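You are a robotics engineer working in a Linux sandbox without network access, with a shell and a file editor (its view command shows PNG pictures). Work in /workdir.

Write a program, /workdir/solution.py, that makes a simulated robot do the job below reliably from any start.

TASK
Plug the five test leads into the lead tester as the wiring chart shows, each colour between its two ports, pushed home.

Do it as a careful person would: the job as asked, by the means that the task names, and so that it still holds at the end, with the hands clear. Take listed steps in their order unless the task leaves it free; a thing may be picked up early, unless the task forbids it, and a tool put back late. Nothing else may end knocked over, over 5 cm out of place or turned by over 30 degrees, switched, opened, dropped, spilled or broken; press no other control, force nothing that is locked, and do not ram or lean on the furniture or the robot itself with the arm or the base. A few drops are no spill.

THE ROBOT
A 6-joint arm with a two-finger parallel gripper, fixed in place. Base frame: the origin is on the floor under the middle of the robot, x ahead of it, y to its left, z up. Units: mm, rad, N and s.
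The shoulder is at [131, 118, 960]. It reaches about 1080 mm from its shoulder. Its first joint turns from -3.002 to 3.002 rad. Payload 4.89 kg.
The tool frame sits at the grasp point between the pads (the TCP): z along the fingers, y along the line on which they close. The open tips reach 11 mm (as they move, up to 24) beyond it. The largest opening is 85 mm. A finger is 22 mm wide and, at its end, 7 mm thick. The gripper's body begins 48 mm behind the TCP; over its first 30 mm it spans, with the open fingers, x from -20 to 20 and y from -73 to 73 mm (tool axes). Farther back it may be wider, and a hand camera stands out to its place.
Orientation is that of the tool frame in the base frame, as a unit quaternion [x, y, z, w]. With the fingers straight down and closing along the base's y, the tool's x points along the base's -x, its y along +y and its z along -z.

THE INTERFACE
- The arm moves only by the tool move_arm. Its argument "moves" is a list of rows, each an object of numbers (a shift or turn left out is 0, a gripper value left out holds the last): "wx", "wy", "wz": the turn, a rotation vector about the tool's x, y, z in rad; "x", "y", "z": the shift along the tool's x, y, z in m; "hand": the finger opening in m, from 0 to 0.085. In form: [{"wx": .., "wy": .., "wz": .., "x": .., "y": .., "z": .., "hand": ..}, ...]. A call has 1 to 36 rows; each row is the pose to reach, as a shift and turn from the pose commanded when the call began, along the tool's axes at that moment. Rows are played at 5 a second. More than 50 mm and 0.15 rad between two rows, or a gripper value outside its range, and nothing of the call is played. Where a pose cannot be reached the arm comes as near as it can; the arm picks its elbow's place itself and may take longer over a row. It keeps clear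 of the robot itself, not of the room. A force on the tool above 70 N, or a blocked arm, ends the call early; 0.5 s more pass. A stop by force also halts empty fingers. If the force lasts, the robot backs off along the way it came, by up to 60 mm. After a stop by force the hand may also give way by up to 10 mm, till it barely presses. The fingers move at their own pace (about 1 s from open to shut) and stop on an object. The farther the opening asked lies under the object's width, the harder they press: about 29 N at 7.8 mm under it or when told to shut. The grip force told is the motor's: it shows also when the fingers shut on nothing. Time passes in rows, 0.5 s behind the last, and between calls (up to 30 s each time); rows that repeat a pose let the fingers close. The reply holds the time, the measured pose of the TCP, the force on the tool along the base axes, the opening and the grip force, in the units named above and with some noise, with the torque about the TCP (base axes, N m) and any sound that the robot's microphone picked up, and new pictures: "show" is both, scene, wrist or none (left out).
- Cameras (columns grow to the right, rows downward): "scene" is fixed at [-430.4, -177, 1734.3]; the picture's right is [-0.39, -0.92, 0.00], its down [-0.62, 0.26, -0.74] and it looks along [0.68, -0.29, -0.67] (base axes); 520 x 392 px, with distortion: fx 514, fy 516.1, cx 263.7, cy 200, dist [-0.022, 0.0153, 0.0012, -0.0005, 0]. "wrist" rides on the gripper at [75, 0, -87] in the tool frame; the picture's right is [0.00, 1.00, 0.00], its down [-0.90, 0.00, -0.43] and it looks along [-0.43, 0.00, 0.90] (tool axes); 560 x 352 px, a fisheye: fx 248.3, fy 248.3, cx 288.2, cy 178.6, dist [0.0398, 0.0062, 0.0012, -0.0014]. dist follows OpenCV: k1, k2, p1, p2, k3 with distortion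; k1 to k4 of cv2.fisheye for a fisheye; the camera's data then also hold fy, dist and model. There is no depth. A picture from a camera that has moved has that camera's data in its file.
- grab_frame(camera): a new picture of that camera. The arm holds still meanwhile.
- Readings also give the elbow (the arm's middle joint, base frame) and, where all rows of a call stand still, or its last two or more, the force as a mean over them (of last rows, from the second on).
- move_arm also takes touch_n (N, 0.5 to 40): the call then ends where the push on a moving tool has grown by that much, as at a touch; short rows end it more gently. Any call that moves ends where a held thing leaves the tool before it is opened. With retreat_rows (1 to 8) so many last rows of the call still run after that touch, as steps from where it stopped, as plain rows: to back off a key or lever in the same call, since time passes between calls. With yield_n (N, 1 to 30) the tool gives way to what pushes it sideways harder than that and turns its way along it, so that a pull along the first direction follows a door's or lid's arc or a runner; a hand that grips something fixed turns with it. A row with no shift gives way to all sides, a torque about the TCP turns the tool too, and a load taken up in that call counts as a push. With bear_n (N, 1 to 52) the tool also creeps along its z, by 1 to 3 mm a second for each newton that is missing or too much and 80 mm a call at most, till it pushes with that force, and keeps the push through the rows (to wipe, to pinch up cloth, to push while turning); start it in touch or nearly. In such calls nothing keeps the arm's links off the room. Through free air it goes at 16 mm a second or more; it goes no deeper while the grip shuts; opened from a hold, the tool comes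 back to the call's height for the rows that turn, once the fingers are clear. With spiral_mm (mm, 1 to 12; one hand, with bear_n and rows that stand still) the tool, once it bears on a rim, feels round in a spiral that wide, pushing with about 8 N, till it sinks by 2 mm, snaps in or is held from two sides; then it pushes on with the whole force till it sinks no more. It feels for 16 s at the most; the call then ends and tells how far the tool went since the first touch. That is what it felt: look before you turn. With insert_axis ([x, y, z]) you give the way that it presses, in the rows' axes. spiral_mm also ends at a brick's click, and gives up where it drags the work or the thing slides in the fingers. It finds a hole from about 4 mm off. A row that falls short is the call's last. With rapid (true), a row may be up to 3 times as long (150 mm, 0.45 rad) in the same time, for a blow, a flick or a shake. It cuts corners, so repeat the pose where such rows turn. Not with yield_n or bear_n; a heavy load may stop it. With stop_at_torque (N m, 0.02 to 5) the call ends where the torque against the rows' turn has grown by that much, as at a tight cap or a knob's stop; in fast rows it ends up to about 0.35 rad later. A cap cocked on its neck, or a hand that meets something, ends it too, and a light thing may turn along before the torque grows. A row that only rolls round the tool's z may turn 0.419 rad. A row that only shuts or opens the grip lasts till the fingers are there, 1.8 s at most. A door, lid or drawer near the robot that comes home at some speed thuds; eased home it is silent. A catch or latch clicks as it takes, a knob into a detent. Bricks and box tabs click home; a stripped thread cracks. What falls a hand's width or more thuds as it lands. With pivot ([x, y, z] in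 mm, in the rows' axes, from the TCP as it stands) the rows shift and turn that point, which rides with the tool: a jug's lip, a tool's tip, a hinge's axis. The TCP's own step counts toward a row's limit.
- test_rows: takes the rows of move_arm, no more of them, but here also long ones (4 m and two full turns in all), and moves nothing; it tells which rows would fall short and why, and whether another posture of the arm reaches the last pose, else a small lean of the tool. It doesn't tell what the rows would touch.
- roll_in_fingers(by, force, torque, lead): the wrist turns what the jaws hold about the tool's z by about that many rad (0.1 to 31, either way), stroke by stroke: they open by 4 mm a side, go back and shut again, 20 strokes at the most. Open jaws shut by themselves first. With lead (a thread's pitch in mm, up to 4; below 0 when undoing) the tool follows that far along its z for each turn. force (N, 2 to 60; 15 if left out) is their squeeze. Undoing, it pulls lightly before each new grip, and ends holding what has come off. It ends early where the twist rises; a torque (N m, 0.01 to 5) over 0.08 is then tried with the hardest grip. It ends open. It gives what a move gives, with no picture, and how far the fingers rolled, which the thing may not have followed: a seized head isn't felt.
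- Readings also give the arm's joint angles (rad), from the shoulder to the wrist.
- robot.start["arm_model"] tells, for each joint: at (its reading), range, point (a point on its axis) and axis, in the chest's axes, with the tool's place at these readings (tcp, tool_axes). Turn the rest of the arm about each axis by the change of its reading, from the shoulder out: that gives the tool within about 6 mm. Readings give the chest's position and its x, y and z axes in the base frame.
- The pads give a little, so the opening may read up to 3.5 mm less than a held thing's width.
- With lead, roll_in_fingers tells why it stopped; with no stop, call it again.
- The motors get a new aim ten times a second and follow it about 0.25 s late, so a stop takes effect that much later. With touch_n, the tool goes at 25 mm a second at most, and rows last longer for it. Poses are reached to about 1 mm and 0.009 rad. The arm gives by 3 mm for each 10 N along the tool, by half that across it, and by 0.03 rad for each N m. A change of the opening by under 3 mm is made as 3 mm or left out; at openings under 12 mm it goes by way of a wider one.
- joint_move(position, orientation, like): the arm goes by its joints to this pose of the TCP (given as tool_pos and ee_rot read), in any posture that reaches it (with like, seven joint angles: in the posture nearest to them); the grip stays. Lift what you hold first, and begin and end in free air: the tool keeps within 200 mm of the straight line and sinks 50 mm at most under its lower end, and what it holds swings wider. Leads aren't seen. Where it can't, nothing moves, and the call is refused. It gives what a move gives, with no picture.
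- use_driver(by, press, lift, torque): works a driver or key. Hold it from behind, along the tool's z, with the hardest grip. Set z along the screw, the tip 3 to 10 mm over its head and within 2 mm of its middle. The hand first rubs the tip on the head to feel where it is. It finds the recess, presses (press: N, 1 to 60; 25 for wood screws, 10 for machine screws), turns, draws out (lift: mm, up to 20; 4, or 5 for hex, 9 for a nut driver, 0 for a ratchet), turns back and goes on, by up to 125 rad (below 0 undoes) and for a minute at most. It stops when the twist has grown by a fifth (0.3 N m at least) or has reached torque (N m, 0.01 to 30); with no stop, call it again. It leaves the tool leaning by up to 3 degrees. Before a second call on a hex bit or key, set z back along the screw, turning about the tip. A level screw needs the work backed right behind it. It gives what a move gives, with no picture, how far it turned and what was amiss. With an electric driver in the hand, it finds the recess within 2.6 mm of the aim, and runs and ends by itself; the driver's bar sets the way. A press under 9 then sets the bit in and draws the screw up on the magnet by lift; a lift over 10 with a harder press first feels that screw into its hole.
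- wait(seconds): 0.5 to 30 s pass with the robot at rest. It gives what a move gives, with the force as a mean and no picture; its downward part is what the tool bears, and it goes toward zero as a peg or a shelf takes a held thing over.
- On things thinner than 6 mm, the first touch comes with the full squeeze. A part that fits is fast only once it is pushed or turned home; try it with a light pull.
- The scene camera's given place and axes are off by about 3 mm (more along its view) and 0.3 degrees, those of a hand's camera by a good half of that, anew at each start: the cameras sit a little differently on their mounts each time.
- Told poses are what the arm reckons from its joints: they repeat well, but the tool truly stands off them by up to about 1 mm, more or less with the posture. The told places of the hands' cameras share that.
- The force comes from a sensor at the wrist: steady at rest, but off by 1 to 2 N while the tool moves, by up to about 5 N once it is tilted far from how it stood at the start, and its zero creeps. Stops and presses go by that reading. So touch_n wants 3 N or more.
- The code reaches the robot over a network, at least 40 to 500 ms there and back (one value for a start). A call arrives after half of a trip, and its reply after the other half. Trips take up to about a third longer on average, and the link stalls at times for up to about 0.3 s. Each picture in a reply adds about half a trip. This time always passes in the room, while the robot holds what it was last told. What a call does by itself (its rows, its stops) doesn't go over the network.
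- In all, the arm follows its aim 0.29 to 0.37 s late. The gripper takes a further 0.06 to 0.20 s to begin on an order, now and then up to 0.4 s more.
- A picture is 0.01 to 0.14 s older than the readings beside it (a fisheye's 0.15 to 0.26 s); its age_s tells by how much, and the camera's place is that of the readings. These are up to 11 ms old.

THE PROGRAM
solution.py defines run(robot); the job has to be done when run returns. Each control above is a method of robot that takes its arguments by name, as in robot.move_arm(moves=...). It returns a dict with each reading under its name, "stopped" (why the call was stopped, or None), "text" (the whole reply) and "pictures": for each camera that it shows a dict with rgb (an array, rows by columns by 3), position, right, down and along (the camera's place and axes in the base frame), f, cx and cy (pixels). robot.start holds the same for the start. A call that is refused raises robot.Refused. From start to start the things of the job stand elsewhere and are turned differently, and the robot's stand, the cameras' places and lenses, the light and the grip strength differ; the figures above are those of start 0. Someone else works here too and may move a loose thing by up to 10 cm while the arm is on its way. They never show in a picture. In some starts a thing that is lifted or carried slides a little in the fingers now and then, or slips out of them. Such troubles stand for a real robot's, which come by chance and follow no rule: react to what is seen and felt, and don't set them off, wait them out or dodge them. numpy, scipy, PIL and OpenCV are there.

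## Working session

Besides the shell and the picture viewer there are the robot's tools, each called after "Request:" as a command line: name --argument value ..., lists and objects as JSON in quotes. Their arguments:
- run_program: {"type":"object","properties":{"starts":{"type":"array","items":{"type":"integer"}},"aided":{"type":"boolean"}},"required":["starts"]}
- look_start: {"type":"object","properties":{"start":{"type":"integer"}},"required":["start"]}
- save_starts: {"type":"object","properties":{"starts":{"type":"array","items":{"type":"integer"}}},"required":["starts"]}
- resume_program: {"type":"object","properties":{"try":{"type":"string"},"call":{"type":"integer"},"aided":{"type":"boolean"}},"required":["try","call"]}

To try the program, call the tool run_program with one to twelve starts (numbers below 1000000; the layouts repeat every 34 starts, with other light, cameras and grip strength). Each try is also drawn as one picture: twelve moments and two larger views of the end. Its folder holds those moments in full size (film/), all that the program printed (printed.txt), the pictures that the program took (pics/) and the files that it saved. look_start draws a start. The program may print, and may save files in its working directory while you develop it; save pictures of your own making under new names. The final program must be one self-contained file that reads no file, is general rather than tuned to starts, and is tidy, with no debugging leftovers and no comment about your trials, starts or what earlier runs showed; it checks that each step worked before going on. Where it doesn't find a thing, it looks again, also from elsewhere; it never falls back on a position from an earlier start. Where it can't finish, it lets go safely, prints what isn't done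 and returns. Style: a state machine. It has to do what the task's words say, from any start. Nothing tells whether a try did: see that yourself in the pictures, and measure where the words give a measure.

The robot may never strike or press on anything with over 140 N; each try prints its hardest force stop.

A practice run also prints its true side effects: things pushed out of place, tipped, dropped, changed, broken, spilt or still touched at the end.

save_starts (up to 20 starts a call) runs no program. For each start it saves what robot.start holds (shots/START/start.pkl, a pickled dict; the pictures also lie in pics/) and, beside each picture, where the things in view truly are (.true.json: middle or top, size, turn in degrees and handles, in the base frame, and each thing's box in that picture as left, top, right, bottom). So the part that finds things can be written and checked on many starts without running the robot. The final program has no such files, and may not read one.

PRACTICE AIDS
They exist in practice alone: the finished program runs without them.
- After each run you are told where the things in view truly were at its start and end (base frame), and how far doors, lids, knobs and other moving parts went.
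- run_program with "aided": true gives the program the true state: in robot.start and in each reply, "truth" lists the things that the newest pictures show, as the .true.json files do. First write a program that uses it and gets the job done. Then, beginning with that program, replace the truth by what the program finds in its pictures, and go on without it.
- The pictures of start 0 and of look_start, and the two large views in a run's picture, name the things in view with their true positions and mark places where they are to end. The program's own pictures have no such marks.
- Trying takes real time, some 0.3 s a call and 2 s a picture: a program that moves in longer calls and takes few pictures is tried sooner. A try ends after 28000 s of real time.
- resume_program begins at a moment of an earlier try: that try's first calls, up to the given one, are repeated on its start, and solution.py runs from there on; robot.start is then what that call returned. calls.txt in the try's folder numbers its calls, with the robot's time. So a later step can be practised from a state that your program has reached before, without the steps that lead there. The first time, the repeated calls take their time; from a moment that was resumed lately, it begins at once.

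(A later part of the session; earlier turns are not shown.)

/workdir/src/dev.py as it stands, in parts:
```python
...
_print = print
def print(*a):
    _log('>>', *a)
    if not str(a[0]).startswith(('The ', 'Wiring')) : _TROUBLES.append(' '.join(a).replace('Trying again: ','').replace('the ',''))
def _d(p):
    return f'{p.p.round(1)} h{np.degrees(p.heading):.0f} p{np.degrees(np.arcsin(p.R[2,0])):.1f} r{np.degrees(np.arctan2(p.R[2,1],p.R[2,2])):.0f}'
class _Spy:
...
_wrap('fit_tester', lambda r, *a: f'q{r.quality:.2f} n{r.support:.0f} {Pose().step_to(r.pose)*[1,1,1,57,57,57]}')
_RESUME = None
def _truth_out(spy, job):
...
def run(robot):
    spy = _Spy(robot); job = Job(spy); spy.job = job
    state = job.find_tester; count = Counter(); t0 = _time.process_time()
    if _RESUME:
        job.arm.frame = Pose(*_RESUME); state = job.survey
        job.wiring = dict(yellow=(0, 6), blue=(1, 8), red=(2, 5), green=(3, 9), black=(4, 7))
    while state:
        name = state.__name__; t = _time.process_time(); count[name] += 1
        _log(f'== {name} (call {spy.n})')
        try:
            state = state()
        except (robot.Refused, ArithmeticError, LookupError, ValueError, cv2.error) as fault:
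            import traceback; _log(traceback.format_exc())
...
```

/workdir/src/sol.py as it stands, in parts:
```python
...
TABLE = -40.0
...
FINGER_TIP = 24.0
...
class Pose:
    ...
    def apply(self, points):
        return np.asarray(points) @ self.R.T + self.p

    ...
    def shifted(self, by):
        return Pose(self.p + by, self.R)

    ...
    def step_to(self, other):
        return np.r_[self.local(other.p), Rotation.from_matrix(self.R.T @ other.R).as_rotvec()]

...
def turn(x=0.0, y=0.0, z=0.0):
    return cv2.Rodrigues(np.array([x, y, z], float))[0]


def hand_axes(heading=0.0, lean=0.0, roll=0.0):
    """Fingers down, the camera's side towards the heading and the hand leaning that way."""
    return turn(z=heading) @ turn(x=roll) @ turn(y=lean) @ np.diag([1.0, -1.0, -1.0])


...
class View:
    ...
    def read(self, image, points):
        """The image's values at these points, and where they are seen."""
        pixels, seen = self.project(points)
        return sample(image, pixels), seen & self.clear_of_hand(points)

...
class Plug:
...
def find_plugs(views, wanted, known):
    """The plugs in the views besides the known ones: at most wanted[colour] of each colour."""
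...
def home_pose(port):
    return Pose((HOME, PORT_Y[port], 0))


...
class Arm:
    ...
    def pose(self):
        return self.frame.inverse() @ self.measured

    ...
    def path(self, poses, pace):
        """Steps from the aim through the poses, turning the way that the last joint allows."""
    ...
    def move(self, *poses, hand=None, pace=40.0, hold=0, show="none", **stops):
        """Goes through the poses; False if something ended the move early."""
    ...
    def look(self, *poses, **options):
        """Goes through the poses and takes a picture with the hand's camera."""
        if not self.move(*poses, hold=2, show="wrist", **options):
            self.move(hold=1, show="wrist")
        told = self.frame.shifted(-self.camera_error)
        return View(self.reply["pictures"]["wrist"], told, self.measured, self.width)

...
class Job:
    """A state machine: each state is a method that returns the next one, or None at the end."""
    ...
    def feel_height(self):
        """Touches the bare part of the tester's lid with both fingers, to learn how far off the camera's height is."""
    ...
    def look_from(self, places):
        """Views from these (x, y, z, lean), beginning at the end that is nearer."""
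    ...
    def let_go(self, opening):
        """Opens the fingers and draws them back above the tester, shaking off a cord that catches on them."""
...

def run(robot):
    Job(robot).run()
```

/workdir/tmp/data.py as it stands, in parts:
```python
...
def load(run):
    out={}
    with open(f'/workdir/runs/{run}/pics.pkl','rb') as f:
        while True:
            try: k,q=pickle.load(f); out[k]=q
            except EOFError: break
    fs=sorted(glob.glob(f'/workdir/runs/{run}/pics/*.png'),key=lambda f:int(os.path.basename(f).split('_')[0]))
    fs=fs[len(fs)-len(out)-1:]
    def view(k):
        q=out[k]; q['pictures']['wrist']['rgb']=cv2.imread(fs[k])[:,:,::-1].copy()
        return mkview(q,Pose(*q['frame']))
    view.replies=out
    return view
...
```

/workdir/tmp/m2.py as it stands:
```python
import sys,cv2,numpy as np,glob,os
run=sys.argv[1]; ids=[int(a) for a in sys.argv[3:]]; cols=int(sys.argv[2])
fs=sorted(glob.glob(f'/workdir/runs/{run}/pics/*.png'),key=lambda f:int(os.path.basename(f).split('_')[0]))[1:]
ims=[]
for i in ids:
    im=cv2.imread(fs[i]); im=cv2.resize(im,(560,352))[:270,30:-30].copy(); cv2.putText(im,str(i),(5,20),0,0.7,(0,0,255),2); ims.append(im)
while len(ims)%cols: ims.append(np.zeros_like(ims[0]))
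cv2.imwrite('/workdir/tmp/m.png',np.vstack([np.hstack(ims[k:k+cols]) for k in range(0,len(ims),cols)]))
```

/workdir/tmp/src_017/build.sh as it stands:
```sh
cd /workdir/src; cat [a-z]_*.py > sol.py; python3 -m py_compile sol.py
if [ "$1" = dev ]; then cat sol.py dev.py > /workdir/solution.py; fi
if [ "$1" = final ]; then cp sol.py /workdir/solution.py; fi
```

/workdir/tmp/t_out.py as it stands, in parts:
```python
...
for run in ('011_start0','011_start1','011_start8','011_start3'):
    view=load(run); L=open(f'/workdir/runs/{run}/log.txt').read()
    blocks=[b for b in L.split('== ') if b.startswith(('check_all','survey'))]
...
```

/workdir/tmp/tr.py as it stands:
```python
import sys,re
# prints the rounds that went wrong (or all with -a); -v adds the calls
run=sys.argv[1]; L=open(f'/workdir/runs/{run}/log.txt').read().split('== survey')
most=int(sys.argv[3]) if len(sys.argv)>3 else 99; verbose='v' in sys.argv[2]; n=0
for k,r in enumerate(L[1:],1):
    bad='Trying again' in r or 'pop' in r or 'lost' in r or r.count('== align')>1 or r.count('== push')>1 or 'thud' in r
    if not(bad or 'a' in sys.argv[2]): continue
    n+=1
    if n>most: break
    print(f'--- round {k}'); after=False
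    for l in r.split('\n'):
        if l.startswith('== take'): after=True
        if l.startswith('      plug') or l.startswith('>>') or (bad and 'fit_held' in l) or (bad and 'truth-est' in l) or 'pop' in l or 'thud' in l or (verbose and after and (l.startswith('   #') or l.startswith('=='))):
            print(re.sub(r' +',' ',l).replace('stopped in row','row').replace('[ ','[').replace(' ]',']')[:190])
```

View /workdir/tmp/m.png

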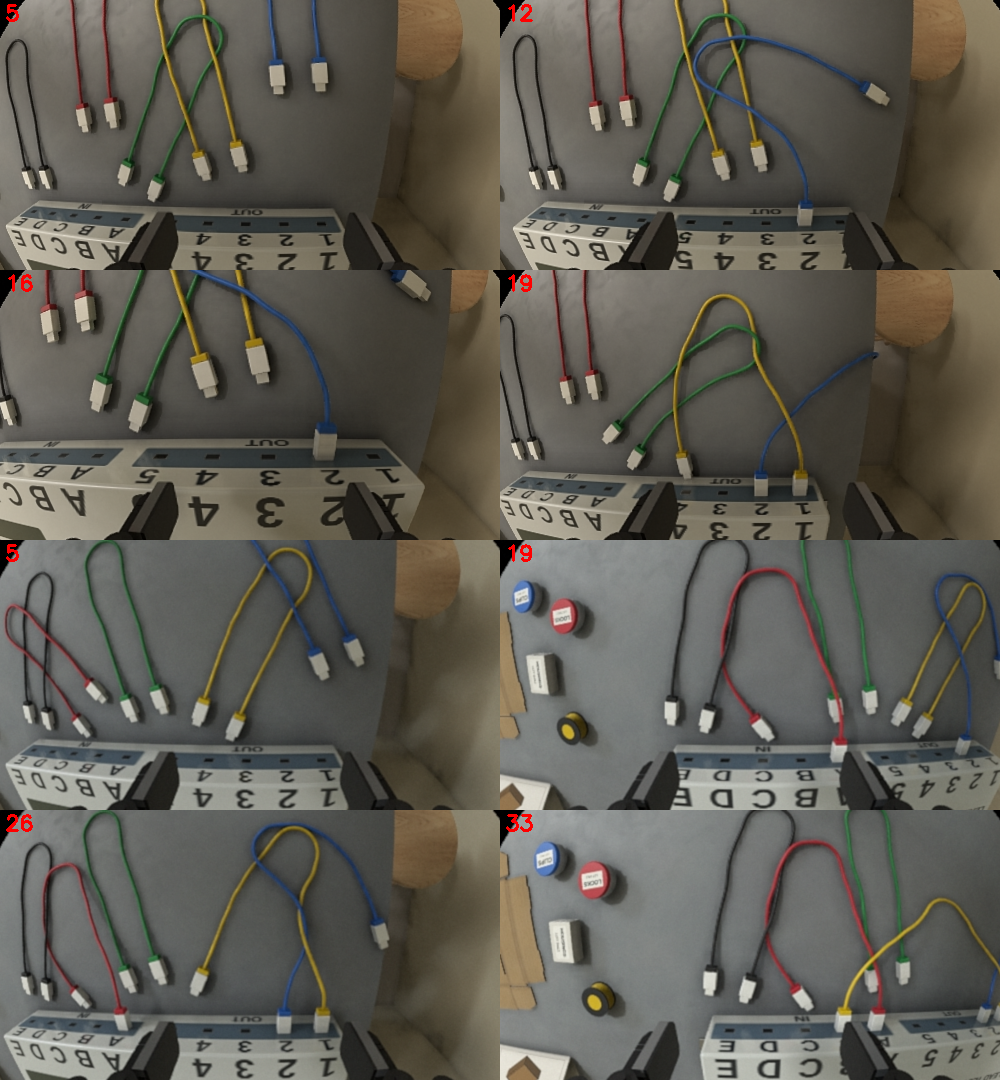

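```bash
cd /workdir/tmp; python3 tr.py 027_start1049 a 18 | cut -c1-170 | tail -42; grep -n "passed its" ../runs/027_start1049/log.txt | cut -c1-150
```

```text
--- round 5
 plug blue >2 q0.82 [116.9 -197.4 -34.8] h-36 p-0.2 r2 | cost 0.0 behind 7.5 open 27 entry None tool [126.9 -204.9 -12.7] h-35 p-12.8 r1 PIC 38
>> The blue plug is in port 2.
--- round 6
 plug black >C q0.82 [59.4 212.2 -34.5] h13 p-0.3 r-2 | cost 0.3 behind 7.5 open 27 entry [0. 0.] tool [71.6 215.3 -12.7] h13 p-12.9 r-1 PIC 45
>> The black plug is in port C.
--- round 7
 plug green >4 q0.80 [15.2 2.1 -34.] h-50 p2.5 r0 | cost 1.9 behind 13 open 38 entry None tool [32.7 -12.6 -12.4] h-27 p-26.2 r0 PIC 52
>> Trying again: the fingers shut on something else
--- round 8
 plug green >4 q0.79 [16.3 3.8 -34.7] h-43 p0.1 r1 | cost 2.3 behind 68 open 17 entry None tool [68.7 -39.1 -16.] h-30 p0.0 r0 PIC 58
>> Trying again: the green plug was laid down to be taken afresh
--- round 9
 plug red >A q0.68 [28.6 183.4 -35.] h-61 p0.6 r2 | cost 3.7 behind 133 open 17 entry [0. 0.] tool [101.8 74. -16.] h-46 p0.0 r0 PIC 64
>> Trying again: the red plug was laid down to be taken afresh
--- round 10
 plug red >A q0.78 [127.4 24.2 -31.2] h-67 p-9.3 r10 | cost 3.1 behind 7.5 open 27 entry None tool [131.9 8.6 -10.7] h-65 p-21.8 r5 PIC 70
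>> The red plug is in port A.
--- round 11
 plug black >5 q0.75 [45.7 259.8 -34.6] h-22 p0.2 r0 | cost 0.0 behind 7.5 open 27 entry None tool [57. 255.1 -12.9] h-22 p-12.5 r0 PIC 77
>> The black plug is in port 5.
--- round 12
 plug green >4 q0.71 [55. 163. -28.2] h-22 p22.2 r-69 | cost 1.3 behind 4 open 27 entry None tool [55.1 158.6 -7.1] h-1 p9.4 r9 PIC 84
>> Trying again: the green plug was laid down to be taken afresh
--- round 13
 plug blue >D q0.82 [64.8 -249.5 -34.1] h22 p-0.2 r2 | cost 0.0 behind 7.5 open 27 entry None tool [76.4 -245.1 -12.7] h22 p-12.8 r1 PIC 90
>> The blue plug is in port D.
--- round 14
 plug green >4 q0.78 [88.5 198. -33.] h-55 p1.1 r-85 | cost 0.4 behind 4 open 27 entry [0. 0.] tool [92.7 190.9 -12.3] h-54 p-11.5 r2 PIC 97
>> Trying again: the green plug was laid down to be taken afresh
--- round 15
 plug green >4 q0.70 [107.7 199.4 -33.2] h-78 p3.4 r-85 | cost 0.4 behind 4 open 27 entry None tool [108.4 192.1 -12.5] h-77 p-9.2 r2 PIC 103
>> Trying again: the green plug was laid down to be taken afresh
--- round 16
 plug green >4 q0.74 [151.9 206.9 -32.7] h-83 p0.6 r-86 | cost 0.9 behind -12 open 27 entry None tool [150.4 214.4 -12.4] h-83 p-12.0 r2 PIC 109
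>> Trying again: the green plug was laid down to be taken afresh
--- round 17
 plug green >4 q0.76 [135.5 209.7 -33.6] h-66 p0.7 r-89 | cost 0.5 behind 4 open 27 entry None tool [138.6 201.9 -12.8] h-66 p-12.0 r1 PIC 116
>> Trying again: the green plug was laid down to be taken afresh
--- round 18
 plug green >4 q0.74 [128.2 206.1 -33.3] h-67 p1.0 r-89 | cost 1.2 behind 13 open 27 entry None tool [137.2 183.9 -12.2] h-67 p-27.7 r1 PIC 122
>> Trying again: the green plug was laid down to be taken afresh
```

```bash
cd /workdir/tmp; grep -E "^      plug|^>> (The|Port)" ../runs/027_start1049/log.txt | sed -n 27,70p | cut -c1-125; grep -n -B1 -E "limit|blocked|not be|short" ../runs/027_start1049/log.txt | cut -c1-150 | head; grep -o "stopped in row [0-9]*: .*" ../runs/027_start1049/log.txt | cut -d: -f2 | cut -c1-20| sort | uniq -c; python3 m2.py 027_start1049 2 50 83 102 108 121 160
```

```text
      plug green >4 q0.74 [128.2 206.1 -33.3] h-67 p1.0 r-89 | cost 1.2 behind 13 open 27 entry None tool [137.2 183.9 -12.2]
      plug green >4 q0.78 [175.7 196.7 -33.3] h-87 p1.0 r-90 | cost 0.1 behind 4 open 27 entry None tool [176.1 188.6 -13. ] 
      plug green >4 q0.74 [156.1 207.8 -33.6] h-85 p0.9 r-89 | cost 1.3 behind 4 open 27 entry None tool [156.7 199.5 -12.9] 
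      plug green >4 q0.75 [174.2 186.9 -33.6] h-89 p1.6 r-90 | cost 0.8 behind 13 open 27 entry None tool [174.5 170.  -13.1]
      plug green >4 q0.75 [208.5 149.1 -33.4] h-102 p-0.4 r89 | cost 0.0 behind 4 open 27 entry None tool [206.9 140.5 -12.8]
      plug green >4 q0.76 [179.8 183.4 -33.3] h-82 p1.0 r-90 | cost 1.4 behind 13 open 27 entry None tool [182.9 159.8 -12.4]
      plug green >4 q0.61 [202.1 179.1 -34.3] h-97 p1.0 r89 | cost 0.5 behind 4 open 27 entry None tool [201.2 170.8 -12.9] h
      plug green >4 q0.77 [198.  152.6 -33.5] h-82 p1.1 r90 | cost 1.3 behind 13 open 27 entry None tool [201.4 129.  -12.4] 
      plug green >4 q0.74 [187.7 159.8 -33. ] h-75 p0.4 r-90 | cost 1.7 behind 13 open 27 entry None tool [192.3 143.  -13. ]
      plug green >4 q0.78 [209.1 163.  -33.3] h-91 p0.4 r89 | cost 1.6 behind 4 open 27 entry None tool [209.2 159.2 -14.6] h
      plug green >4 q0.72 [173.4 165.3 -31.4] h-61 p0.8 r77 | cost 2.1 behind 53 open 17 entry None tool [181.1 117.7 -12.9] 
      plug green >4 q0.70 [157.8 190.1 -31.4] h-64 p2.1 r86 | cost 1.6 behind 4 open 27 entry None tool [161.6 183.6 -12.6] h
      plug green >4 q0.76 [157.1 212.5 -33.5] h-73 p0.8 r-89 | cost 1.9 behind 43 open 17 entry None tool [162.9 171.1 -15.9]
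      plug green >4 q0.78 [188.  198.7 -33.3] h-95 p0.0 r89 | cost 1.1 behind -4 open 27 entry None tool [188.5 202.7 -14.6] 
      plug green >4 q0.73 [199.1 181.1 -33.7] h-99 p0.0 r-90 | cost 2.0 behind -4 open 27 entry None tool [199.7 185.1 -14.8]
      plug green >4 q0.78 [219.1 155.2 -33.2] h-93 p-0.0 r90 | cost 1.7 behind 4 open 27 entry None tool [218.6 146.7 -12.9] 
      plug green >4 q0.76 [181.5 177.9 -33.1] h-69 p1.0 r-89 | cost 2.2 behind 43 open 17 entry None tool [188.7 137.2 -15.9]
      plug green >4 q0.72 [160.6 197.5 -33.6] h-73 p0.8 r-89 | cost 2.5 behind 53 open 17 entry None tool [164.7 146.3 -14.2]
      plug green >4 q0.77 [132.8 209.3 -33.5] h-61 p0.7 r-89 | cost 1.7 behind -12 open 27 entry None tool [126.6 219.9 -14.4
      plug green >4 q0.73 [110.  227.4 -32.9] h-62 p0.8 r-89 | cost 1.1 behind -12 open 27 entry None tool [106.2 234.2 -12.9
>> Port E has lost its plug.
      plug green >4 q0.80 [139.  120.  -26.6] h165 p-18.2 r49 | cost 0.7 behind 4 open 27 entry None tool [140.5 113.5  -7.7]
      plug green >4 q0.64 [ 41.3  27.3 -28.8] h-36 p18.9 r26 | cost 3.4 behind 133 open 17 entry None tool [161.   31.7  18.5
      plug green >E q0.72 [217.8  87.1 -31.3] h100 p-0.0 r50 | cost 1.8 behind 7.5 open 23 entry None tool [228.3  97.8 -10. 
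      plug green >E q0.67 [206.9  87.  -26.8] h87 p-18.3 r43 | cost 2.1 behind 5.5 open 27 entry None tool [214.7 100.5  -7.2
      plug green >E q0.79 [248.9  66.5 -26.2] h134 p-19.3 r40 | cost 1.2 behind 7.5 open 27 entry None tool [243.9  82.3  -7.
      plug green >4 q0.75 [239.8  19.2 -25.6] h93 p-19.9 r39 | cost 0.4 behind 7.5 open 27 entry None tool [244.8  35.4  -7.8
>> The green plug is in port 4.
      plug green >E q0.76 [131.2  24.6 -33.1] h34 p6.4 r10 | cost 3.2 behind -4 open 27 entry [ 15. -26.] tool [130.9  22.2 -
     33  TOUCH; the commande
      2  the force on the to
      1  the held thing left
```

View /workdir/tmp/m.png

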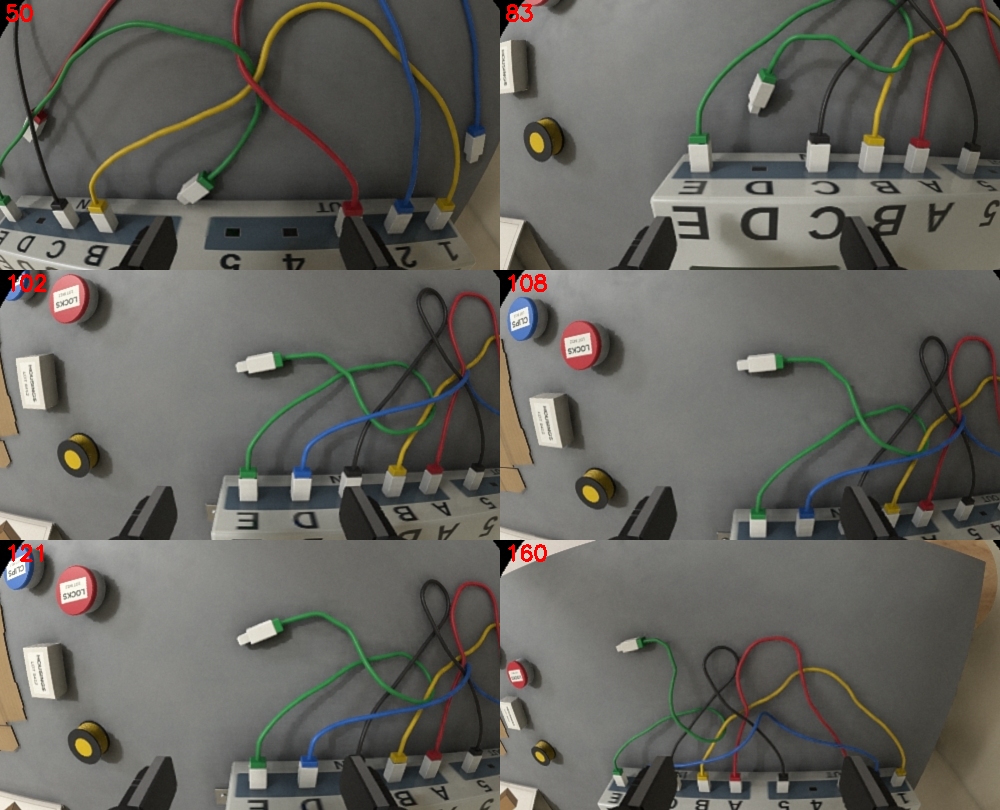

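```bash
cd /workdir/tmp; python3 tr.py 027_start1049 v 12 | cut -c1-150 | sed -n '/round 14/,/round 17/p' | grep -v "^== "; grep -n -B3 -A2 "the force on the to" ../runs/027_start1049/log.txt | cut -c1-140
```

```text
--- round 14
 plug green >4 q0.78 [88.5 198. -33.] h-55 p1.1 r-85 | cost 0.4 behind 4 open 27 entry [0. 0.] tool [92.7 190.9 -12.3] h-54 p-11.5 r2 PIC 97
 #218 t693.5 [97.4 180.6 44.] F [0. -0.7 1.] w 0.0 25.4 
 #219 t696.6 [94.2 187.9 2.8] F [0.7 -0.3 1.7] w 0.0 24.6 
 #220 t698.1 [94.2 187.9 2.8] F [0.7 -0.4 1.5] w 26.6 0.1 
 #221 t699.6 [92.6 190.5 -12.2] F [0.9 -0.6 1.7] w 26.6 0.0 
 #222 t701.3 [92.6 190.5 -12.] F [0.9 -0.3 1.6] w 11.8 31.7 
 #223 t704.1 [94.5 186.3 22.4] F [0.9 0.2 0.4] w 11.8 31.8 
 #224 t708.2 [89.8 216.1 28.7] F [-0.3 1.9 -1.8] w 11.8 31.9 row 15: the force on the tool passed it
 #225 t709.7 [89.9 215.9 28.8] F [0.9 1.9 -0.4] w 26.6 0.0 
 #226 t713.1 [61.6 213.7 86.9] F [0.8 2.2 -0.8] w 26.6 0.1 
>> Trying again: the green plug was laid down to be taken afresh
--- round 15
 plug green >4 q0.70 [107.7 199.4 -33.2] h-78 p3.4 r-85 | cost 0.4 behind 4 open 27 entry None tool [108.4 192.1 -12.5] h-77 p-9.2 r2 PIC 103
 #233 t747.3 [107.6 182.2 44.3] F [-0. 0.1 0.7] w 27.4 0.1 
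 #234 t751.0 [108.5 191.9 -12.2] F [0.8 0.2 1.1] w 27.4 0.0 
 #235 t752.6 [108.5 191.9 -12.2] F [1.1 0.4 0.9] w 11.8 31.9 
 #236 t755.4 [107.4 187.6 22.6] F [0.7 0.3 0.3] w 11.8 31.6 
 #237 t760.3 [140.1 191.5 17.7] F [-0.5 0.6 2.1] w 11.8 31.9 
 #238 t762.2 [140.3 191.1 -4.8] F [-0.6 0. 2.5] w 11.8 31.8 
 #239 t763.7 [140.2 191.1 -4.8] F [-0. 0.7 3.] w 26.6 0.1 
 #240 t769.0 [130.1 150.6 86.7] F [-0.2 0.8 1.8] w 26.6 0.0 
>> Trying again: the green plug was laid down to be taken afresh
--- round 16
 plug green >4 q0.74 [151.9 206.9 -32.7] h-83 p0.6 r-86 | cost 0.9 behind -12 open 27 entry None tool [150.4 214.4 -12.4] h-83 p-12.0 r2 PIC 109
 #247 t802.1 [149.5 202.4 44.4] F [0.2 0.1 0.9] w 27.8 0.0 
 #248 t805.8 [150. 214.6 -12.7] F [0.3 0.1 1.] w 27.8 0.1 
 #249 t807.4 [150. 214.6 -12.8] F [0.3 0.1 1.3] w 11.8 31.9 
 #250 t810.1 [149.8 208.9 21.6] F [0.4 0.1 0.2] w 11.8 31.2 
 #251 t815.0 [184.6 248.2 19.8] F [-0.9 -4. 2.3] w 11.8 31.3 out of reach, approached as far as the arm can: row 13 (row 
 #252 t816.5 [184.6 248.2 19.8] F [-0.9 -3.4 2.8] w 26.6 0.0 
 #253 t820.7 [224.7 252.1 86.7] F [-0.8 -3.2 2.8] w 26.6 0.2 
>> Trying again: the green plug was laid down to be taken afresh
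--- round 17
524-   #222 t701.3 [ 92.6 190.5 -12. ] F [ 0.9 -0.3  1.6] w 11.8 31.7  
525-   #223 t704.1 [ 94.5 186.3  22.4] F [0.9 0.2 0.4] w 11.8 31.8  
526-== park (call 223)
527:   #224 t708.2 [ 89.8 216.1  28.7] F [-0.3  1.9 -1.8] w 11.8 31.9  stopped in row 15: the force on the tool passed it
528-   #225 t709.7 [ 89.9 215.9  28.8] F [ 0.9  1.9 -0.4] w 26.6 0.0  
529-   #226 t713.1 [ 61.6 213.7  86.9] F [ 0.8  2.2 -0.8] w 26.6 0.1  
--
604-   #263 t862.6 [138.2 201.3 -13.1] F [ 0.4 -0.4  1.9] w 11.8 32.1  
605-   #264 t865.3 [139.6 196.7  21. ] F [ 0.7 -0.2 -0.2] w 11.8 31.8  
606-== park (call 264)
607:   #265 t871.2 [ 82.4 231.4  33.6] F [0.3 1.7 0.3] w 11.8 32.0  stopped in row 14: the force on the tool passed it
608-   #266 t873.1 [ 83.4 231.3  33.3] F [2.9 1.9 0.7] w 26.3 0.0  
609-   #267 t876.5 [ 53.6 229.2  85.4] F [ 0.2  2.1 -1.5] w 26.6 0.1  
```

```bash
cd /workdir/tmp; python3 tr.py 027_start1049 v 3 | cut -c1-150 | grep -v "^== " | sed -n '/round 7/,/round 10/p'; python3 m2.py 027_start1049 2 6 27 47 60 66 73
```

```text
--- round 7
 plug green >4 q0.80 [15.2 2.1 -34.] h-50 p2.5 r0 | cost 1.9 behind 13 open 38 entry None tool [32.7 -12.6 -12.4] h-27 p-26.2 r0 PIC 52
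 #114 t324.0 [55.3 -23.9 38.6] F [-0.4 -1.5 1.8] w 38.1 0.0 
 #115 t327.7 [32.2 -12.3 -12.7] F [-0.1 -1.5 2.1] w 38.1 0.0 
 #116 t329.2 [35.5 -11.6 -11.5] F [5.9 0.8 3.7] w 18.1 32.0 
 #117 t332.3 [37.7 -11.2 -9.7] F [0.3 -1.4 2.2] w 38.5 0.1 
 #118 t337.1 [55.4 -22.4 86.5] F [0.1 -1.7 2.] w 38.5 0.0 
>> Trying again: the fingers shut on something else
--- round 8
 plug green >4 q0.79 [16.3 3.8 -34.7] h-43 p0.1 r1 | cost 2.3 behind 68 open 17 entry None tool [68.7 -39.1 -16.] h-30 p0.0 r0 PIC 58
 #125 t371.9 [68.1 -38.9 33.3] F [-0.3 0.1 -0.2] w 16.6 0.0 
 #126 t375.2 [68. -39. -15.6] F [-0. 0.4 2.2] w 16.6 0.0 
 #127 t376.7 [68. -39. -15.6] F [0.1 0.4 0.9] w 3.3 32.5 
 #128 t379.4 [68.2 -38.6 19.5] F [0.6 0.5 -1.5] w 3.3 31.8 
 #129 t389.9 [121.6 154.9 11.2] F [-0.9 0.1 -0.] w 3.3 32.2 
 #130 t391.8 [121.5 155. -11.] F [-0.2 -0.3 0.7] w 3.3 31.7 
 #131 t393.3 [121.5 155. -10.9] F [-0.3 0. 0.7] w 17.0 0.0 
 #132 t397.9 [121.6 154.7 87.2] F [-0.4 -0.3 -0.6] w 17.0 0.1 
>> Trying again: the green plug was laid down to be taken afresh
--- round 9
 plug red >A q0.68 [28.6 183.4 -35.] h-61 p0.6 r2 | cost 3.7 behind 133 open 17 entry [0. 0.] tool [101.8 74. -16.] h-46 p0.0 r0 PIC 64
 #139 t430.8 [101.6 73.1 36.5] F [0.1 -0.2 0.3] w 0.0 26.1 
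 #140 t433.9 [101.5 74. -5.4] F [0.4 0. 0.2] w 0.0 25.5 
 #141 t435.3 [101.5 74. -5.4] F [0.4 -0.2 0.2] w 16.6 0.1 
 #142 t436.6 [101.2 73.9 -15.6] F [0.7 -0.2 1.8] w 16.6 0.1 
 #143 t438.1 [101.3 74. -15.7] F [0.6 0.1 2.4] w 3.0 31.8 
 #144 t441.4 [119. 73.5 19.] F [0.2 0.4 -1.] w 3.0 31.4 
 #145 t448.7 [186.7 -31.6 9.3] F [-0.5 0.2 0.3] w 3.0 31.8 
 #146 t450.6 [186.8 -31.5 -12.9] F [0.1 0.5 0.4] w 3.0 31.6 
 #147 t452.1 [186.8 -31.5 -13.] F [0. 0.4 0.3] w 16.6 0.0 
 #148 t456.8 [186.7 -31.1 86.8] F [-0.2 0.9 -1.3] w 16.6 0.2 
>> Trying again: the red plug was laid down to be taken afresh
```

View /workdir/tmp/m.png

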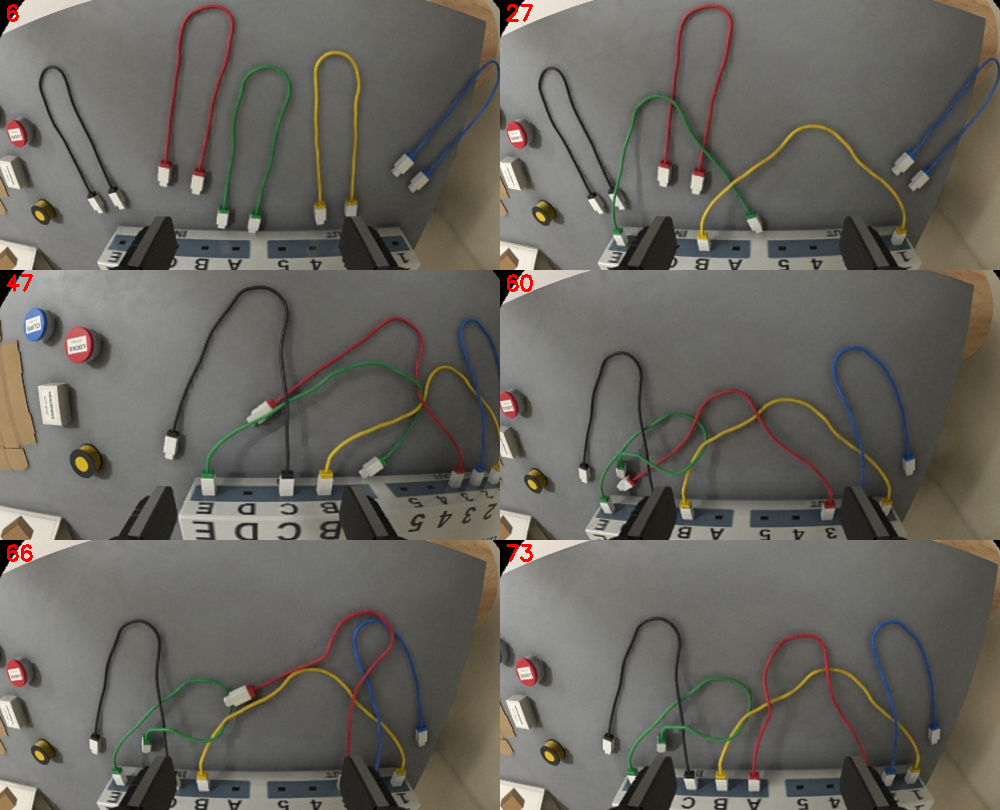

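```bash
cd /workdir/tmp; cat > exp.py <<'E'
# usage: python3 exp.py RUN body.py  -> solution.py = sol.py + harness + custom run
import sys,pickle,numpy as np
run=sys.argv[1]
f=open(f'/workdir/runs/{run}/pics.pkl','rb'); fr=[]
try:
    while len(fr)<8: fr.append(pickle.load(f)[1]['frame'])
except EOFError: pass
p,R=fr[-1]
import re
log=open(f'/workdir/runs/{run}/log.txt').read()
m=re.search(r'== feel_height.*?\n.*?\n.*?\n.*?\[\s*\S+\s+\S+\s+([\d.]+)\s*\]',log,re.S)
err=float(m.group(1))-69 if m else 0
src=open('/workdir/src/sol.py').read()+open('/workdir/src/dev.py').read()
src=src.replace('_RESUME = None',f'_RESUME = ({p.tolist()},{R.tolist()})\n_ERR={err}')
src=src.replace("job.arm.frame = Pose(*_RESUME);","job.arm.frame = Pose(*_RESUME); job.arm.camera_error = np.array([0,0,_ERR]);")
if len(sys.argv)>2:
    src+='''
def run(robot):
    spy = _Spy(robot); job = Job(spy); spy.job = job; arm = job.arm
    arm.frame = Pose(*_RESUME); arm.camera_error = np.array([0,0,_ERR])
    job.wiring = dict(yellow=(0, 6), blue=(1, 8), red=(2, 5), green=(3, 9), black=(4, 7))
'''+''.join('    '+l for l in open(sys.argv[2]))
open('/workdir/solution.py','w').write(src); print(err)
E
cat > b1.py <<'E'
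def see(tag, x=145, y=200, h=-1.4):
    views = job.look_from([(x+15, y-55, 55, 0.2), (x-55, y, 87, 0), (x+15, y+55, 55, 0.2)])
    ps = find_plugs(views, {'green': 1}, [Plug('green', home_pose(9), 1)])
    _print(tag, *(f'{p.quality:.2f} {_d(p.pose)}' for p in ps))
    return ps[0]
arm.look()
for hand in (15, 19, 23, 27):
    arm.look(hand=hand)
job.let_go(27)
p = see('after')
for side in (1, -1, 1, -1):
    ax = hand_axes(p.pose.heading)
    def at(y, z): return Pose(np.r_[p.pose.p[:2], 0] + turn(z=p.pose.heading) @ [2, y*side, TABLE + z + FINGER_TIP], ax)
    arm.move(at(-18, 70), at(-18, 25), hand=4, hold=2)
    arm.move(at(-18, 12), at(-3, 12.5), at(6, 11.5), at(10, 11), pace=2, touch_n=8)
    arm.look()
    arm.move(arm.pose.shifted([0,0,70]))
    p = see(f'pushed {side}', *p.pose.p[:2])
E
python3 exp.py 027_start1049 b1.py
```

```text
-0.7000000000000028
```

Request:
resume_program --try "027_start1049" --call 238

```text
start 1049: the program ran to its end; ended at 861 s after 42 calls; force stops 1, the hardest at 70 N; side effects: none; picture: runs/028_start1049/film.png
truly, at the start (base frame, mm): yellow test lead middle [569.0, -524.0, 743.0]; yellow lead plug middle [608.0, -640.0, 746.0], turned -172.0 degrees; yellow lead plug middle [563.0, -646.0, 746.0], turned -172.0 degrees; blue test lead middle [761.0, -481.0, 741.0]; blue lead plug middle [710.0, -592.0, 746.0], turned 144.0 degrees; blue lead plug middle [673.0, -565.0, 746.0], turned 144.0 degrees; red test lead middle [404.0, -471.0, 743.0]; red lead plug middle [395.0, -593.0, 746.0], turned 165.0 degrees; red lead plug middle [350.0, -581.0, 746.0], turned 165.0 degrees; green test lead middle [469.0, -541.0, 743.0]; green lead plug middle [468.0, -662.0, 746.0], turned 169.0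 degrees; green lead plug middle [423.0, -654.0, 746.0], turned 169.0 degrees; black test lead middle [213.0, -511.0, 743.0]; black lead plug middle [263.0, -623.0, 746.0], turned -167.0 degrees; black lead plug middle [218.0, -633.0, 746.0], turned -167.0 degrees
truly, at the end (base frame, mm): yellow test lead middle [539.0, -579.0, 759.0]; yellow lead plug middle [683.0, -673.0, 780.0], turned -180.0 degrees; yellow lead plug middle [399.0, -672.0, 780.0], turned 180.0 degrees; blue test lead middle [475.0, -606.0, 771.0]; blue lead plug middle [311.0, -673.0, 780.0], turned 180.0 degrees; blue lead plug middle [639.0, -672.0, 780.0], turned -180.0 degrees; red test lead middle [504.0, -564.0, 760.0]; red lead plug middle [595.0, -673.0, 780.0], turned -180.0 degrees; red lead plug middle [443.0, -673.0, 780.0], turned 180.0 degrees; green test lead middle [353.0, -580.0, 761.0]; green lead plug middle [279.0, -535.0, 747.0], turned 62.0 degrees; green lead plug middle [267.0, -673.0, 780.0], turned 180.0 degrees; black test lead middle [431.0, -571.0, 763.0]; black lead plug middle [355.0, -673.0, 780.0], turned 180.0 degrees; black lead plug middle [507.0, -673.0, 780.0], turned -180.0 degrees; red lock tub middle [110.0, -502.0, 751.0], turned 180.0 degrees
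after 0.73 [154.9 205.  -32.4] h-83 p1.3 r-83
pushed 1 0.78 [179.4 192.4 -33.4] h-95 p0.3 r88
pushed -1 0.72 [150.1 196.6 -33.1] h-74 p1.1 r-89
pushed 1 0.75 [177.4 189.9 -33.3] h-95 p0.6 r89
pushed -1 0.75 [146.5 196.3 -33.2] h-73 p2.0 r-89
```

```bash
cd /workdir/tmp; python3 - <<'E'
import cv2,glob,os,numpy as np
fs=sorted(glob.glob('/workdir/runs/028_start1049/pics/*.png'),key=lambda f:int(os.path.basename(f).split('_')[0]))
print([os.path.basename(f) for f in fs][:30])
fs=[f for f in fs if 'wrist' in f]
n=len(fs)-24
ids=[n+0,n+2,n+3,n+4,n+8,n+12]
ims=[cv2.resize(cv2.imread(fs[i])[110:290,180:400],None,fx=1.5,fy=1.5) for i in ids]
cv2.imwrite('m.png',np.vstack([np.hstack(ims[:3]),np.hstack(ims[3:])]))
E
```

```text
['287_wrist.png', '288_wrist.png', '289_wrist.png', '290_wrist.png', '291_wrist.png', '294_wrist.png', '296_wrist.png', '297_wrist.png', '301_wrist.png', '303_wrist.png', '304_wrist.png', '305_wrist.png', '309_wrist.png', '311_wrist.png', '312_wrist.png', '314_wrist.png', '318_wrist.png', '320_wrist.png', '321_wrist.png', '322_wrist.png', '326_wrist.png', '328_wrist.png', '329_wrist.png', '330_wrist.png']
```

View /workdir/tmp/m.png

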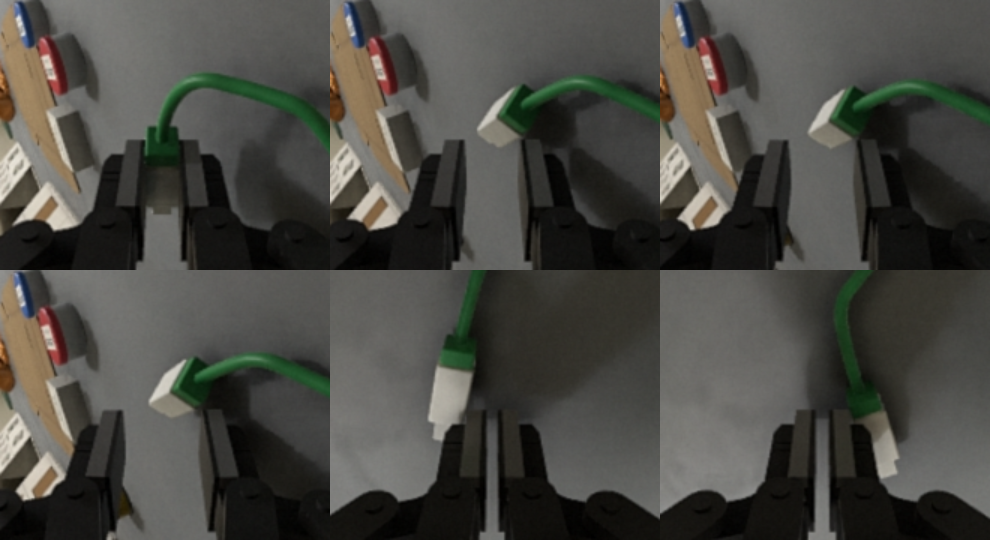

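```bash
cd /workdir/tmp; cat > b1.py <<'E'
def see(tag, x=145, y=200):
    views = job.look_from([(x+15, y-55, 55, 0.2), (x-55, y, 87, 0), (x+15, y+55, 55, 0.2)])
    ps = find_plugs(views, {'green': 1}, [Plug('green', home_pose(9), 1)])
    _print(tag, *(f'{p.quality:.2f} {_d(p.pose)}' for p in ps))
    arm.look(Pose((140,80,170), hand_axes(lean=0.1)))
    return ps[0]
def take(p):
    t = Pose(np.r_[p.pose.apply([4,0,0])[:2], TABLE+2+FINGER_TIP], hand_axes(p.pose.heading))
    arm.move(t.shifted([0,0,90]), t.shifted([0,0,30]), hand=27, hold=2); arm.move(t, touch_n=6, pace=4); arm.move(hand=0, hold=1)
    arm.move(t.shifted([0,0,50]), touch_n=6, pace=5)
def lay(x, y, h, roll):
    t = Pose((x, y, TABLE + 1.5 + FINGER_TIP*np.cos(roll) + 21*abs(np.sin(roll))), hand_axes(h, 0, roll))
    arm.move(t.shifted([0,0,25]), touch_n=7, pace=15); arm.move(t, touch_n=5, pace=4)
    job.let_go(27)
    return see(f'laid {x} {y} {h} {roll}', x, y)
h = arm.pose.heading
arm.move(Pose((150,190,40), hand_axes(-1.3)), touch_n=4, pace=10)
arm.move(Pose((250,190,60), hand_axes(-2.1)), Pose((440,190,60), hand_axes(-2.1)), touch_n=4, pace=5)
_print('taut at', arm.pose.p)
p = lay(230, 150, -1.9, 0)
take(p)
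arm.move(Pose((200,100,60), hand_axes(0)), touch_n=4, pace=10)
arm.move(Pose((150,-150,60), hand_axes(1.0)), touch_n=4, pace=5)
_print('taut at', arm.pose.p)
p = lay(arm.pose.p[0]+20, arm.pose.p[1]+30, 1.2, 0)
E
python3 exp.py 027_start1049 b1.py
```

```text
-0.7000000000000028
```

Request:
resume_program --try "027_start1049" --call 236

```text
start 1049: the program ran to its end; ended at 843 s after 28 calls; force stops 1, the hardest at 70 N; side effects: none; picture: runs/029_start1049/film.png
truly, at the start (base frame, mm): yellow test lead middle [569.0, -524.0, 743.0]; yellow lead plug middle [608.0, -640.0, 746.0], turned -172.0 degrees; yellow lead plug middle [563.0, -646.0, 746.0], turned -172.0 degrees; blue test lead middle [761.0, -481.0, 741.0]; blue lead plug middle [710.0, -592.0, 746.0], turned 144.0 degrees; blue lead plug middle [673.0, -565.0, 746.0], turned 144.0 degrees; red test lead middle [404.0, -471.0, 743.0]; red lead plug middle [395.0, -593.0, 746.0], turned 165.0 degrees; red lead plug middle [350.0, -581.0, 746.0], turned 165.0 degrees; green test lead middle [469.0, -541.0, 743.0]; green lead plug middle [468.0, -662.0, 746.0], turned 169.0 degrees; green lead plug middle [423.0, -654.0, 746.0], turned 169.0 degrees; black test lead middle [213.0, -511.0, 743.0]; black lead plug middle [263.0, -623.0, 746.0], turned -167.0 degrees; black lead plug middle [218.0, -633.0, 746.0], turned -167.0 degrees
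truly, at the end (base frame, mm): yellow test lead middle [526.0, -583.0, 760.0]; yellow lead plug middle [683.0, -672.0, 780.0], turned -179.0 degrees; yellow lead plug middle [398.0, -672.0, 780.0], turned -176.0 degrees; blue test lead middle [475.0, -606.0, 769.0]; blue lead plug middle [311.0, -673.0, 780.0], turned 180.0 degrees; blue lead plug middle [639.0, -672.0, 780.0], turned -180.0 degrees; red test lead middle [504.0, -564.0, 757.0]; red lead plug middle [595.0, -673.0, 780.0], turned -180.0 degrees; red lead plug middle [443.0, -673.0, 780.0], turned 180.0 degrees; green test lead middle [434.0, -559.0, 760.0]; green lead plug middle [594.0, -513.0, 750.0], turned 130.0 degrees; green lead plug middle [267.0, -672.0, 780.0], turned 179.0 degrees; black test lead middle [429.0, -571.0, 760.0]; black lead plug middle [355.0, -673.0, 780.0], turned 180.0 degrees; black lead plug middle [507.0, -673.0, 780.0], turned -180.0 degrees; red lock tub middle [110.0, -502.0, 751.0], turned 180.0 degrees
taut at [380.24 189.53  59.6 ]
laid 230 150 -1.9 0 0.80 [238.1 151.8 -30.9] h-109 p0.6 r32
taut at [ 150.52 -149.52   59.6 ]
laid 170.51605471666358 -119.51795662833257 1.2 0 0.79 [ 169.  -119.1  -30.6] h40 p15.0 r89
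```

```bash
cd /workdir/tmp; grep -E "^      plug" ../runs/027_start1051/log.txt | sed -n '18,26p' | cut -c1-170; grep -E "^      plug" ../runs/027_start1037/log.txt | sed -n '22,26p' | cut -c1-170; grep -n "== survey" ../runs/027_start1051/log.txt | sed -n '3p;10p'; grep -n "== survey" ../runs/027_start1037/log.txt | sed -n '5p;10p'; grep "== survey" ../runs/027_start1049/log.txt | sed -n '7p;8p;12p;14p'
```

```text
      plug blue >D q0.00 [216.6 438.7 -23.1] h151 p1.2 r-19 | cost 4.8 behind 43 open 17 entry None tool [205.9 473.3 -14. ] h72 p-14.3 r0 PIC 154
      plug blue >D q0.00 [215.5 458.8 -31.7] h-147 p25.0 r55 | cost 3.6 behind 98 open 17 entry None tool [235.7 436.4  -4.7] h85 p0.0 r0 PIC 163
      plug blue >D q0.00 [241.3 410.4   1.7] h-172 p13.0 r-1 | cost 3.4 behind 33 open 17 entry None tool [209.3 410.4  20.9] h-12 p0.0 r0 PIC 170
      plug blue >D q0.00 [214.  466.3 -34.5] h-12 p7.6 r-78 | cost 3.5 behind 98 open 17 entry None tool [201.3 431.5  -0.9] h-74 p0.0 r0 PIC 182
      plug blue >D q0.00 [217.9 457.8 -30.1] h-159 p19.2 r54 | cost 4.8 behind 83 open 17 entry None tool [235.3 429.4  -6.1] h69 p0.0 r0 PIC 191
      plug blue >D q0.00 [191.5 455.7 -20.5] h-37 p2.0 r-0 | cost 2.7 behind 53 open 17 entry None tool [205.6 412.    3.8] h-87 p0.0 r0 PIC 199
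      plug blue >D q0.00 [216.7 459.9 -31.9] h-14 p18.1 r-57 | cost 5.5 behind 53 open 17 entry None tool [236.  420.5  -1.4] h47 p0.0 r14 PIC 211
      plug blue >D q0.43 [219.4 429.6 -17.8] h4 p4.6 r-6 | cost 9.3 behind 13 open 38 entry None tool [239.1 429.   -1.3] h-20 p-24.0 r-3 PIC 220
      plug blue >D q0.00 [241.4 410.3   1.9] h-172 p11.4 r1 | cost 5.4 behind 43 open 17 entry None tool [200.2 414.2  19.2] h-1 p0.0 r0 PIC 227
      plug blue >D q0.00 [229.7 454.8 -33.6] h-92 p8.3 r-65 | cost 5.1 behind 133 open 17 entry None tool [231.6 420.8  14.7] h-61 p0.0 r0 PIC 187
      plug blue >D q0.00 [209.5 464.2 -32. ] h-110 p24.9 r60 | cost 3.9 behind 98 open 17 entry None tool [212.1 380.9  32.3] h76 p0.0 r0 PIC 195
      plug blue >D q0.00 [217.3 455.1 -27.6] h-148 p24.3 r58 | cost 6.4 behind 68 open 17 entry None tool [226.8 411.7   0.3] h26 p0.0 r14 PIC 203
      plug blue >D q0.00 [229.8 454.5 -33.4] h-95 p7.3 r-71 | cost 4.8 behind 98 open 17 entry None tool [220.8 385.8  24.4] h-10 p-14.3 r0 PIC 211
      plug blue >D q0.00 [219.5 444.4 -24.7] h-154 p11.1 r23 | cost 4.0 behind 68 open 17 entry None tool [210.4 395.1  21.2] h-85 p0.0 r0 PIC 219
104:== survey (call 41)
386:== survey (call 155)
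189:== survey (call 73)
385:== survey (call 155)
== survey (call 107)
== survey (call 118)
== survey (call 180)
== survey (call 211)
```

```bash
cd /workdir/tmp; cat > b1.py <<'E'
def rows(*poses):
    return [dict(zip(("x","y","z","wx","wy","wz"), (arm.aim.step_to(arm.frame @ p)/[1e3,1e3,1e3,1,1,1]).tolist())) for p in poses]
r = robot.test_rows(moves=rows(Pose((150,190,40), hand_axes(-1.3)))); _print(r)
r = robot.test_rows(moves=rows(Pose((150,190,40), hand_axes(-1.3)), Pose((184,248,0), hand_axes(-1.9,0.2,1.0)), Pose((184,248,0), hand_axes(-1.9,0.2,-1.0)))); _print(r)
r = robot.test_rows(moves=rows(Pose((150,190,40), hand_axes(-1.3)), Pose((-584,248,0), hand_axes(-1.9,0.2,1.0)))); _print(r)
E
python3 exp.py 027_start1049 b1.py
```

```text
-0.7000000000000028
```

Request:
resume_program --try "027_start1049" --call 236

```text
start 1049: the program ran to its end; ended at 756 s after 3 calls; force stops 0; side effects: green test lead a is still touched; picture: runs/030_start1049/film.png
truly, at the start (base frame, mm): yellow test lead middle [569.0, -524.0, 743.0]; yellow lead plug middle [608.0, -640.0, 746.0], turned -172.0 degrees; yellow lead plug middle [563.0, -646.0, 746.0], turned -172.0 degrees; blue test lead middle [761.0, -481.0, 741.0]; blue lead plug middle [710.0, -592.0, 746.0], turned 144.0 degrees; blue lead plug middle [673.0, -565.0, 746.0], turned 144.0 degrees; red test lead middle [404.0, -471.0, 743.0]; red lead plug middle [395.0, -593.0, 746.0], turned 165.0 degrees; red lead plug middle [350.0, -581.0, 746.0], turned 165.0 degrees; green test lead middle [469.0, -541.0, 743.0]; green lead plug middle [468.0, -662.0, 746.0], turned 169.0 degrees; green lead plug middle [423.0, -654.0, 746.0], turned 169.0 degrees; black test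 lead middle [213.0, -511.0, 743.0]; black lead plug middle [263.0, -623.0, 746.0], turned -167.0 degrees; black lead plug middle [218.0, -633.0, 746.0], turned -167.0 degrees
truly, at the end (base frame, mm): yellow test lead middle [543.0, -580.0, 759.0]; yellow lead plug middle [683.0, -673.0, 780.0], turned -180.0 degrees; yellow lead plug middle [399.0, -672.0, 780.0], turned 180.0 degrees; blue test lead middle [476.0, -606.0, 775.0]; blue lead plug middle [311.0, -673.0, 780.0], turned 180.0 degrees; blue lead plug middle [639.0, -673.0, 780.0], turned -180.0 degrees; red test lead middle [504.0, -564.0, 760.0]; red lead plug middle [595.0, -673.0, 780.0], turned -180.0 degrees; red lead plug middle [443.0, -673.0, 780.0], turned 180.0 degrees; green test lead middle [357.0, -597.0, 767.0]; green lead plug middle [280.0, -576.0, 783.0], turned 64.0 degrees; green lead plug middle [267.0, -673.0, 780.0], turned 180.0 degrees; black test lead middle [430.0, -571.0, 764.0]; black lead plug middle [355.0, -673.0, 780.0], turned 180.0 degrees; black lead plug middle [507.0, -673.0, 780.0], turned -180.0 degrees; red lock tub middle [110.0, -502.0, 751.0], turned 180.0 degrees
{'stopped': None, 'text': 'every row is in reach', 'every row is in reach': '', 'pictures': {}}
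{'stopped': None, 'text': 'every row is in reach', 'every row is in reach': '', 'pictures': {}}
{'stopped': None, 'text': 'would fall short: row 2 (row 2: joint 3 at its end (1 is at the shoulder); short by 468.0 mm and 0.698 rad; no clear posture reaches the last pose from here)', 'would fall short': 'row 2 (row 2: joint 3 at its end (1 is at the shoulder); short by 468.0 mm and 0.698 rad; no clear posture reaches the last pose from here)', 'pictures': {}}
```

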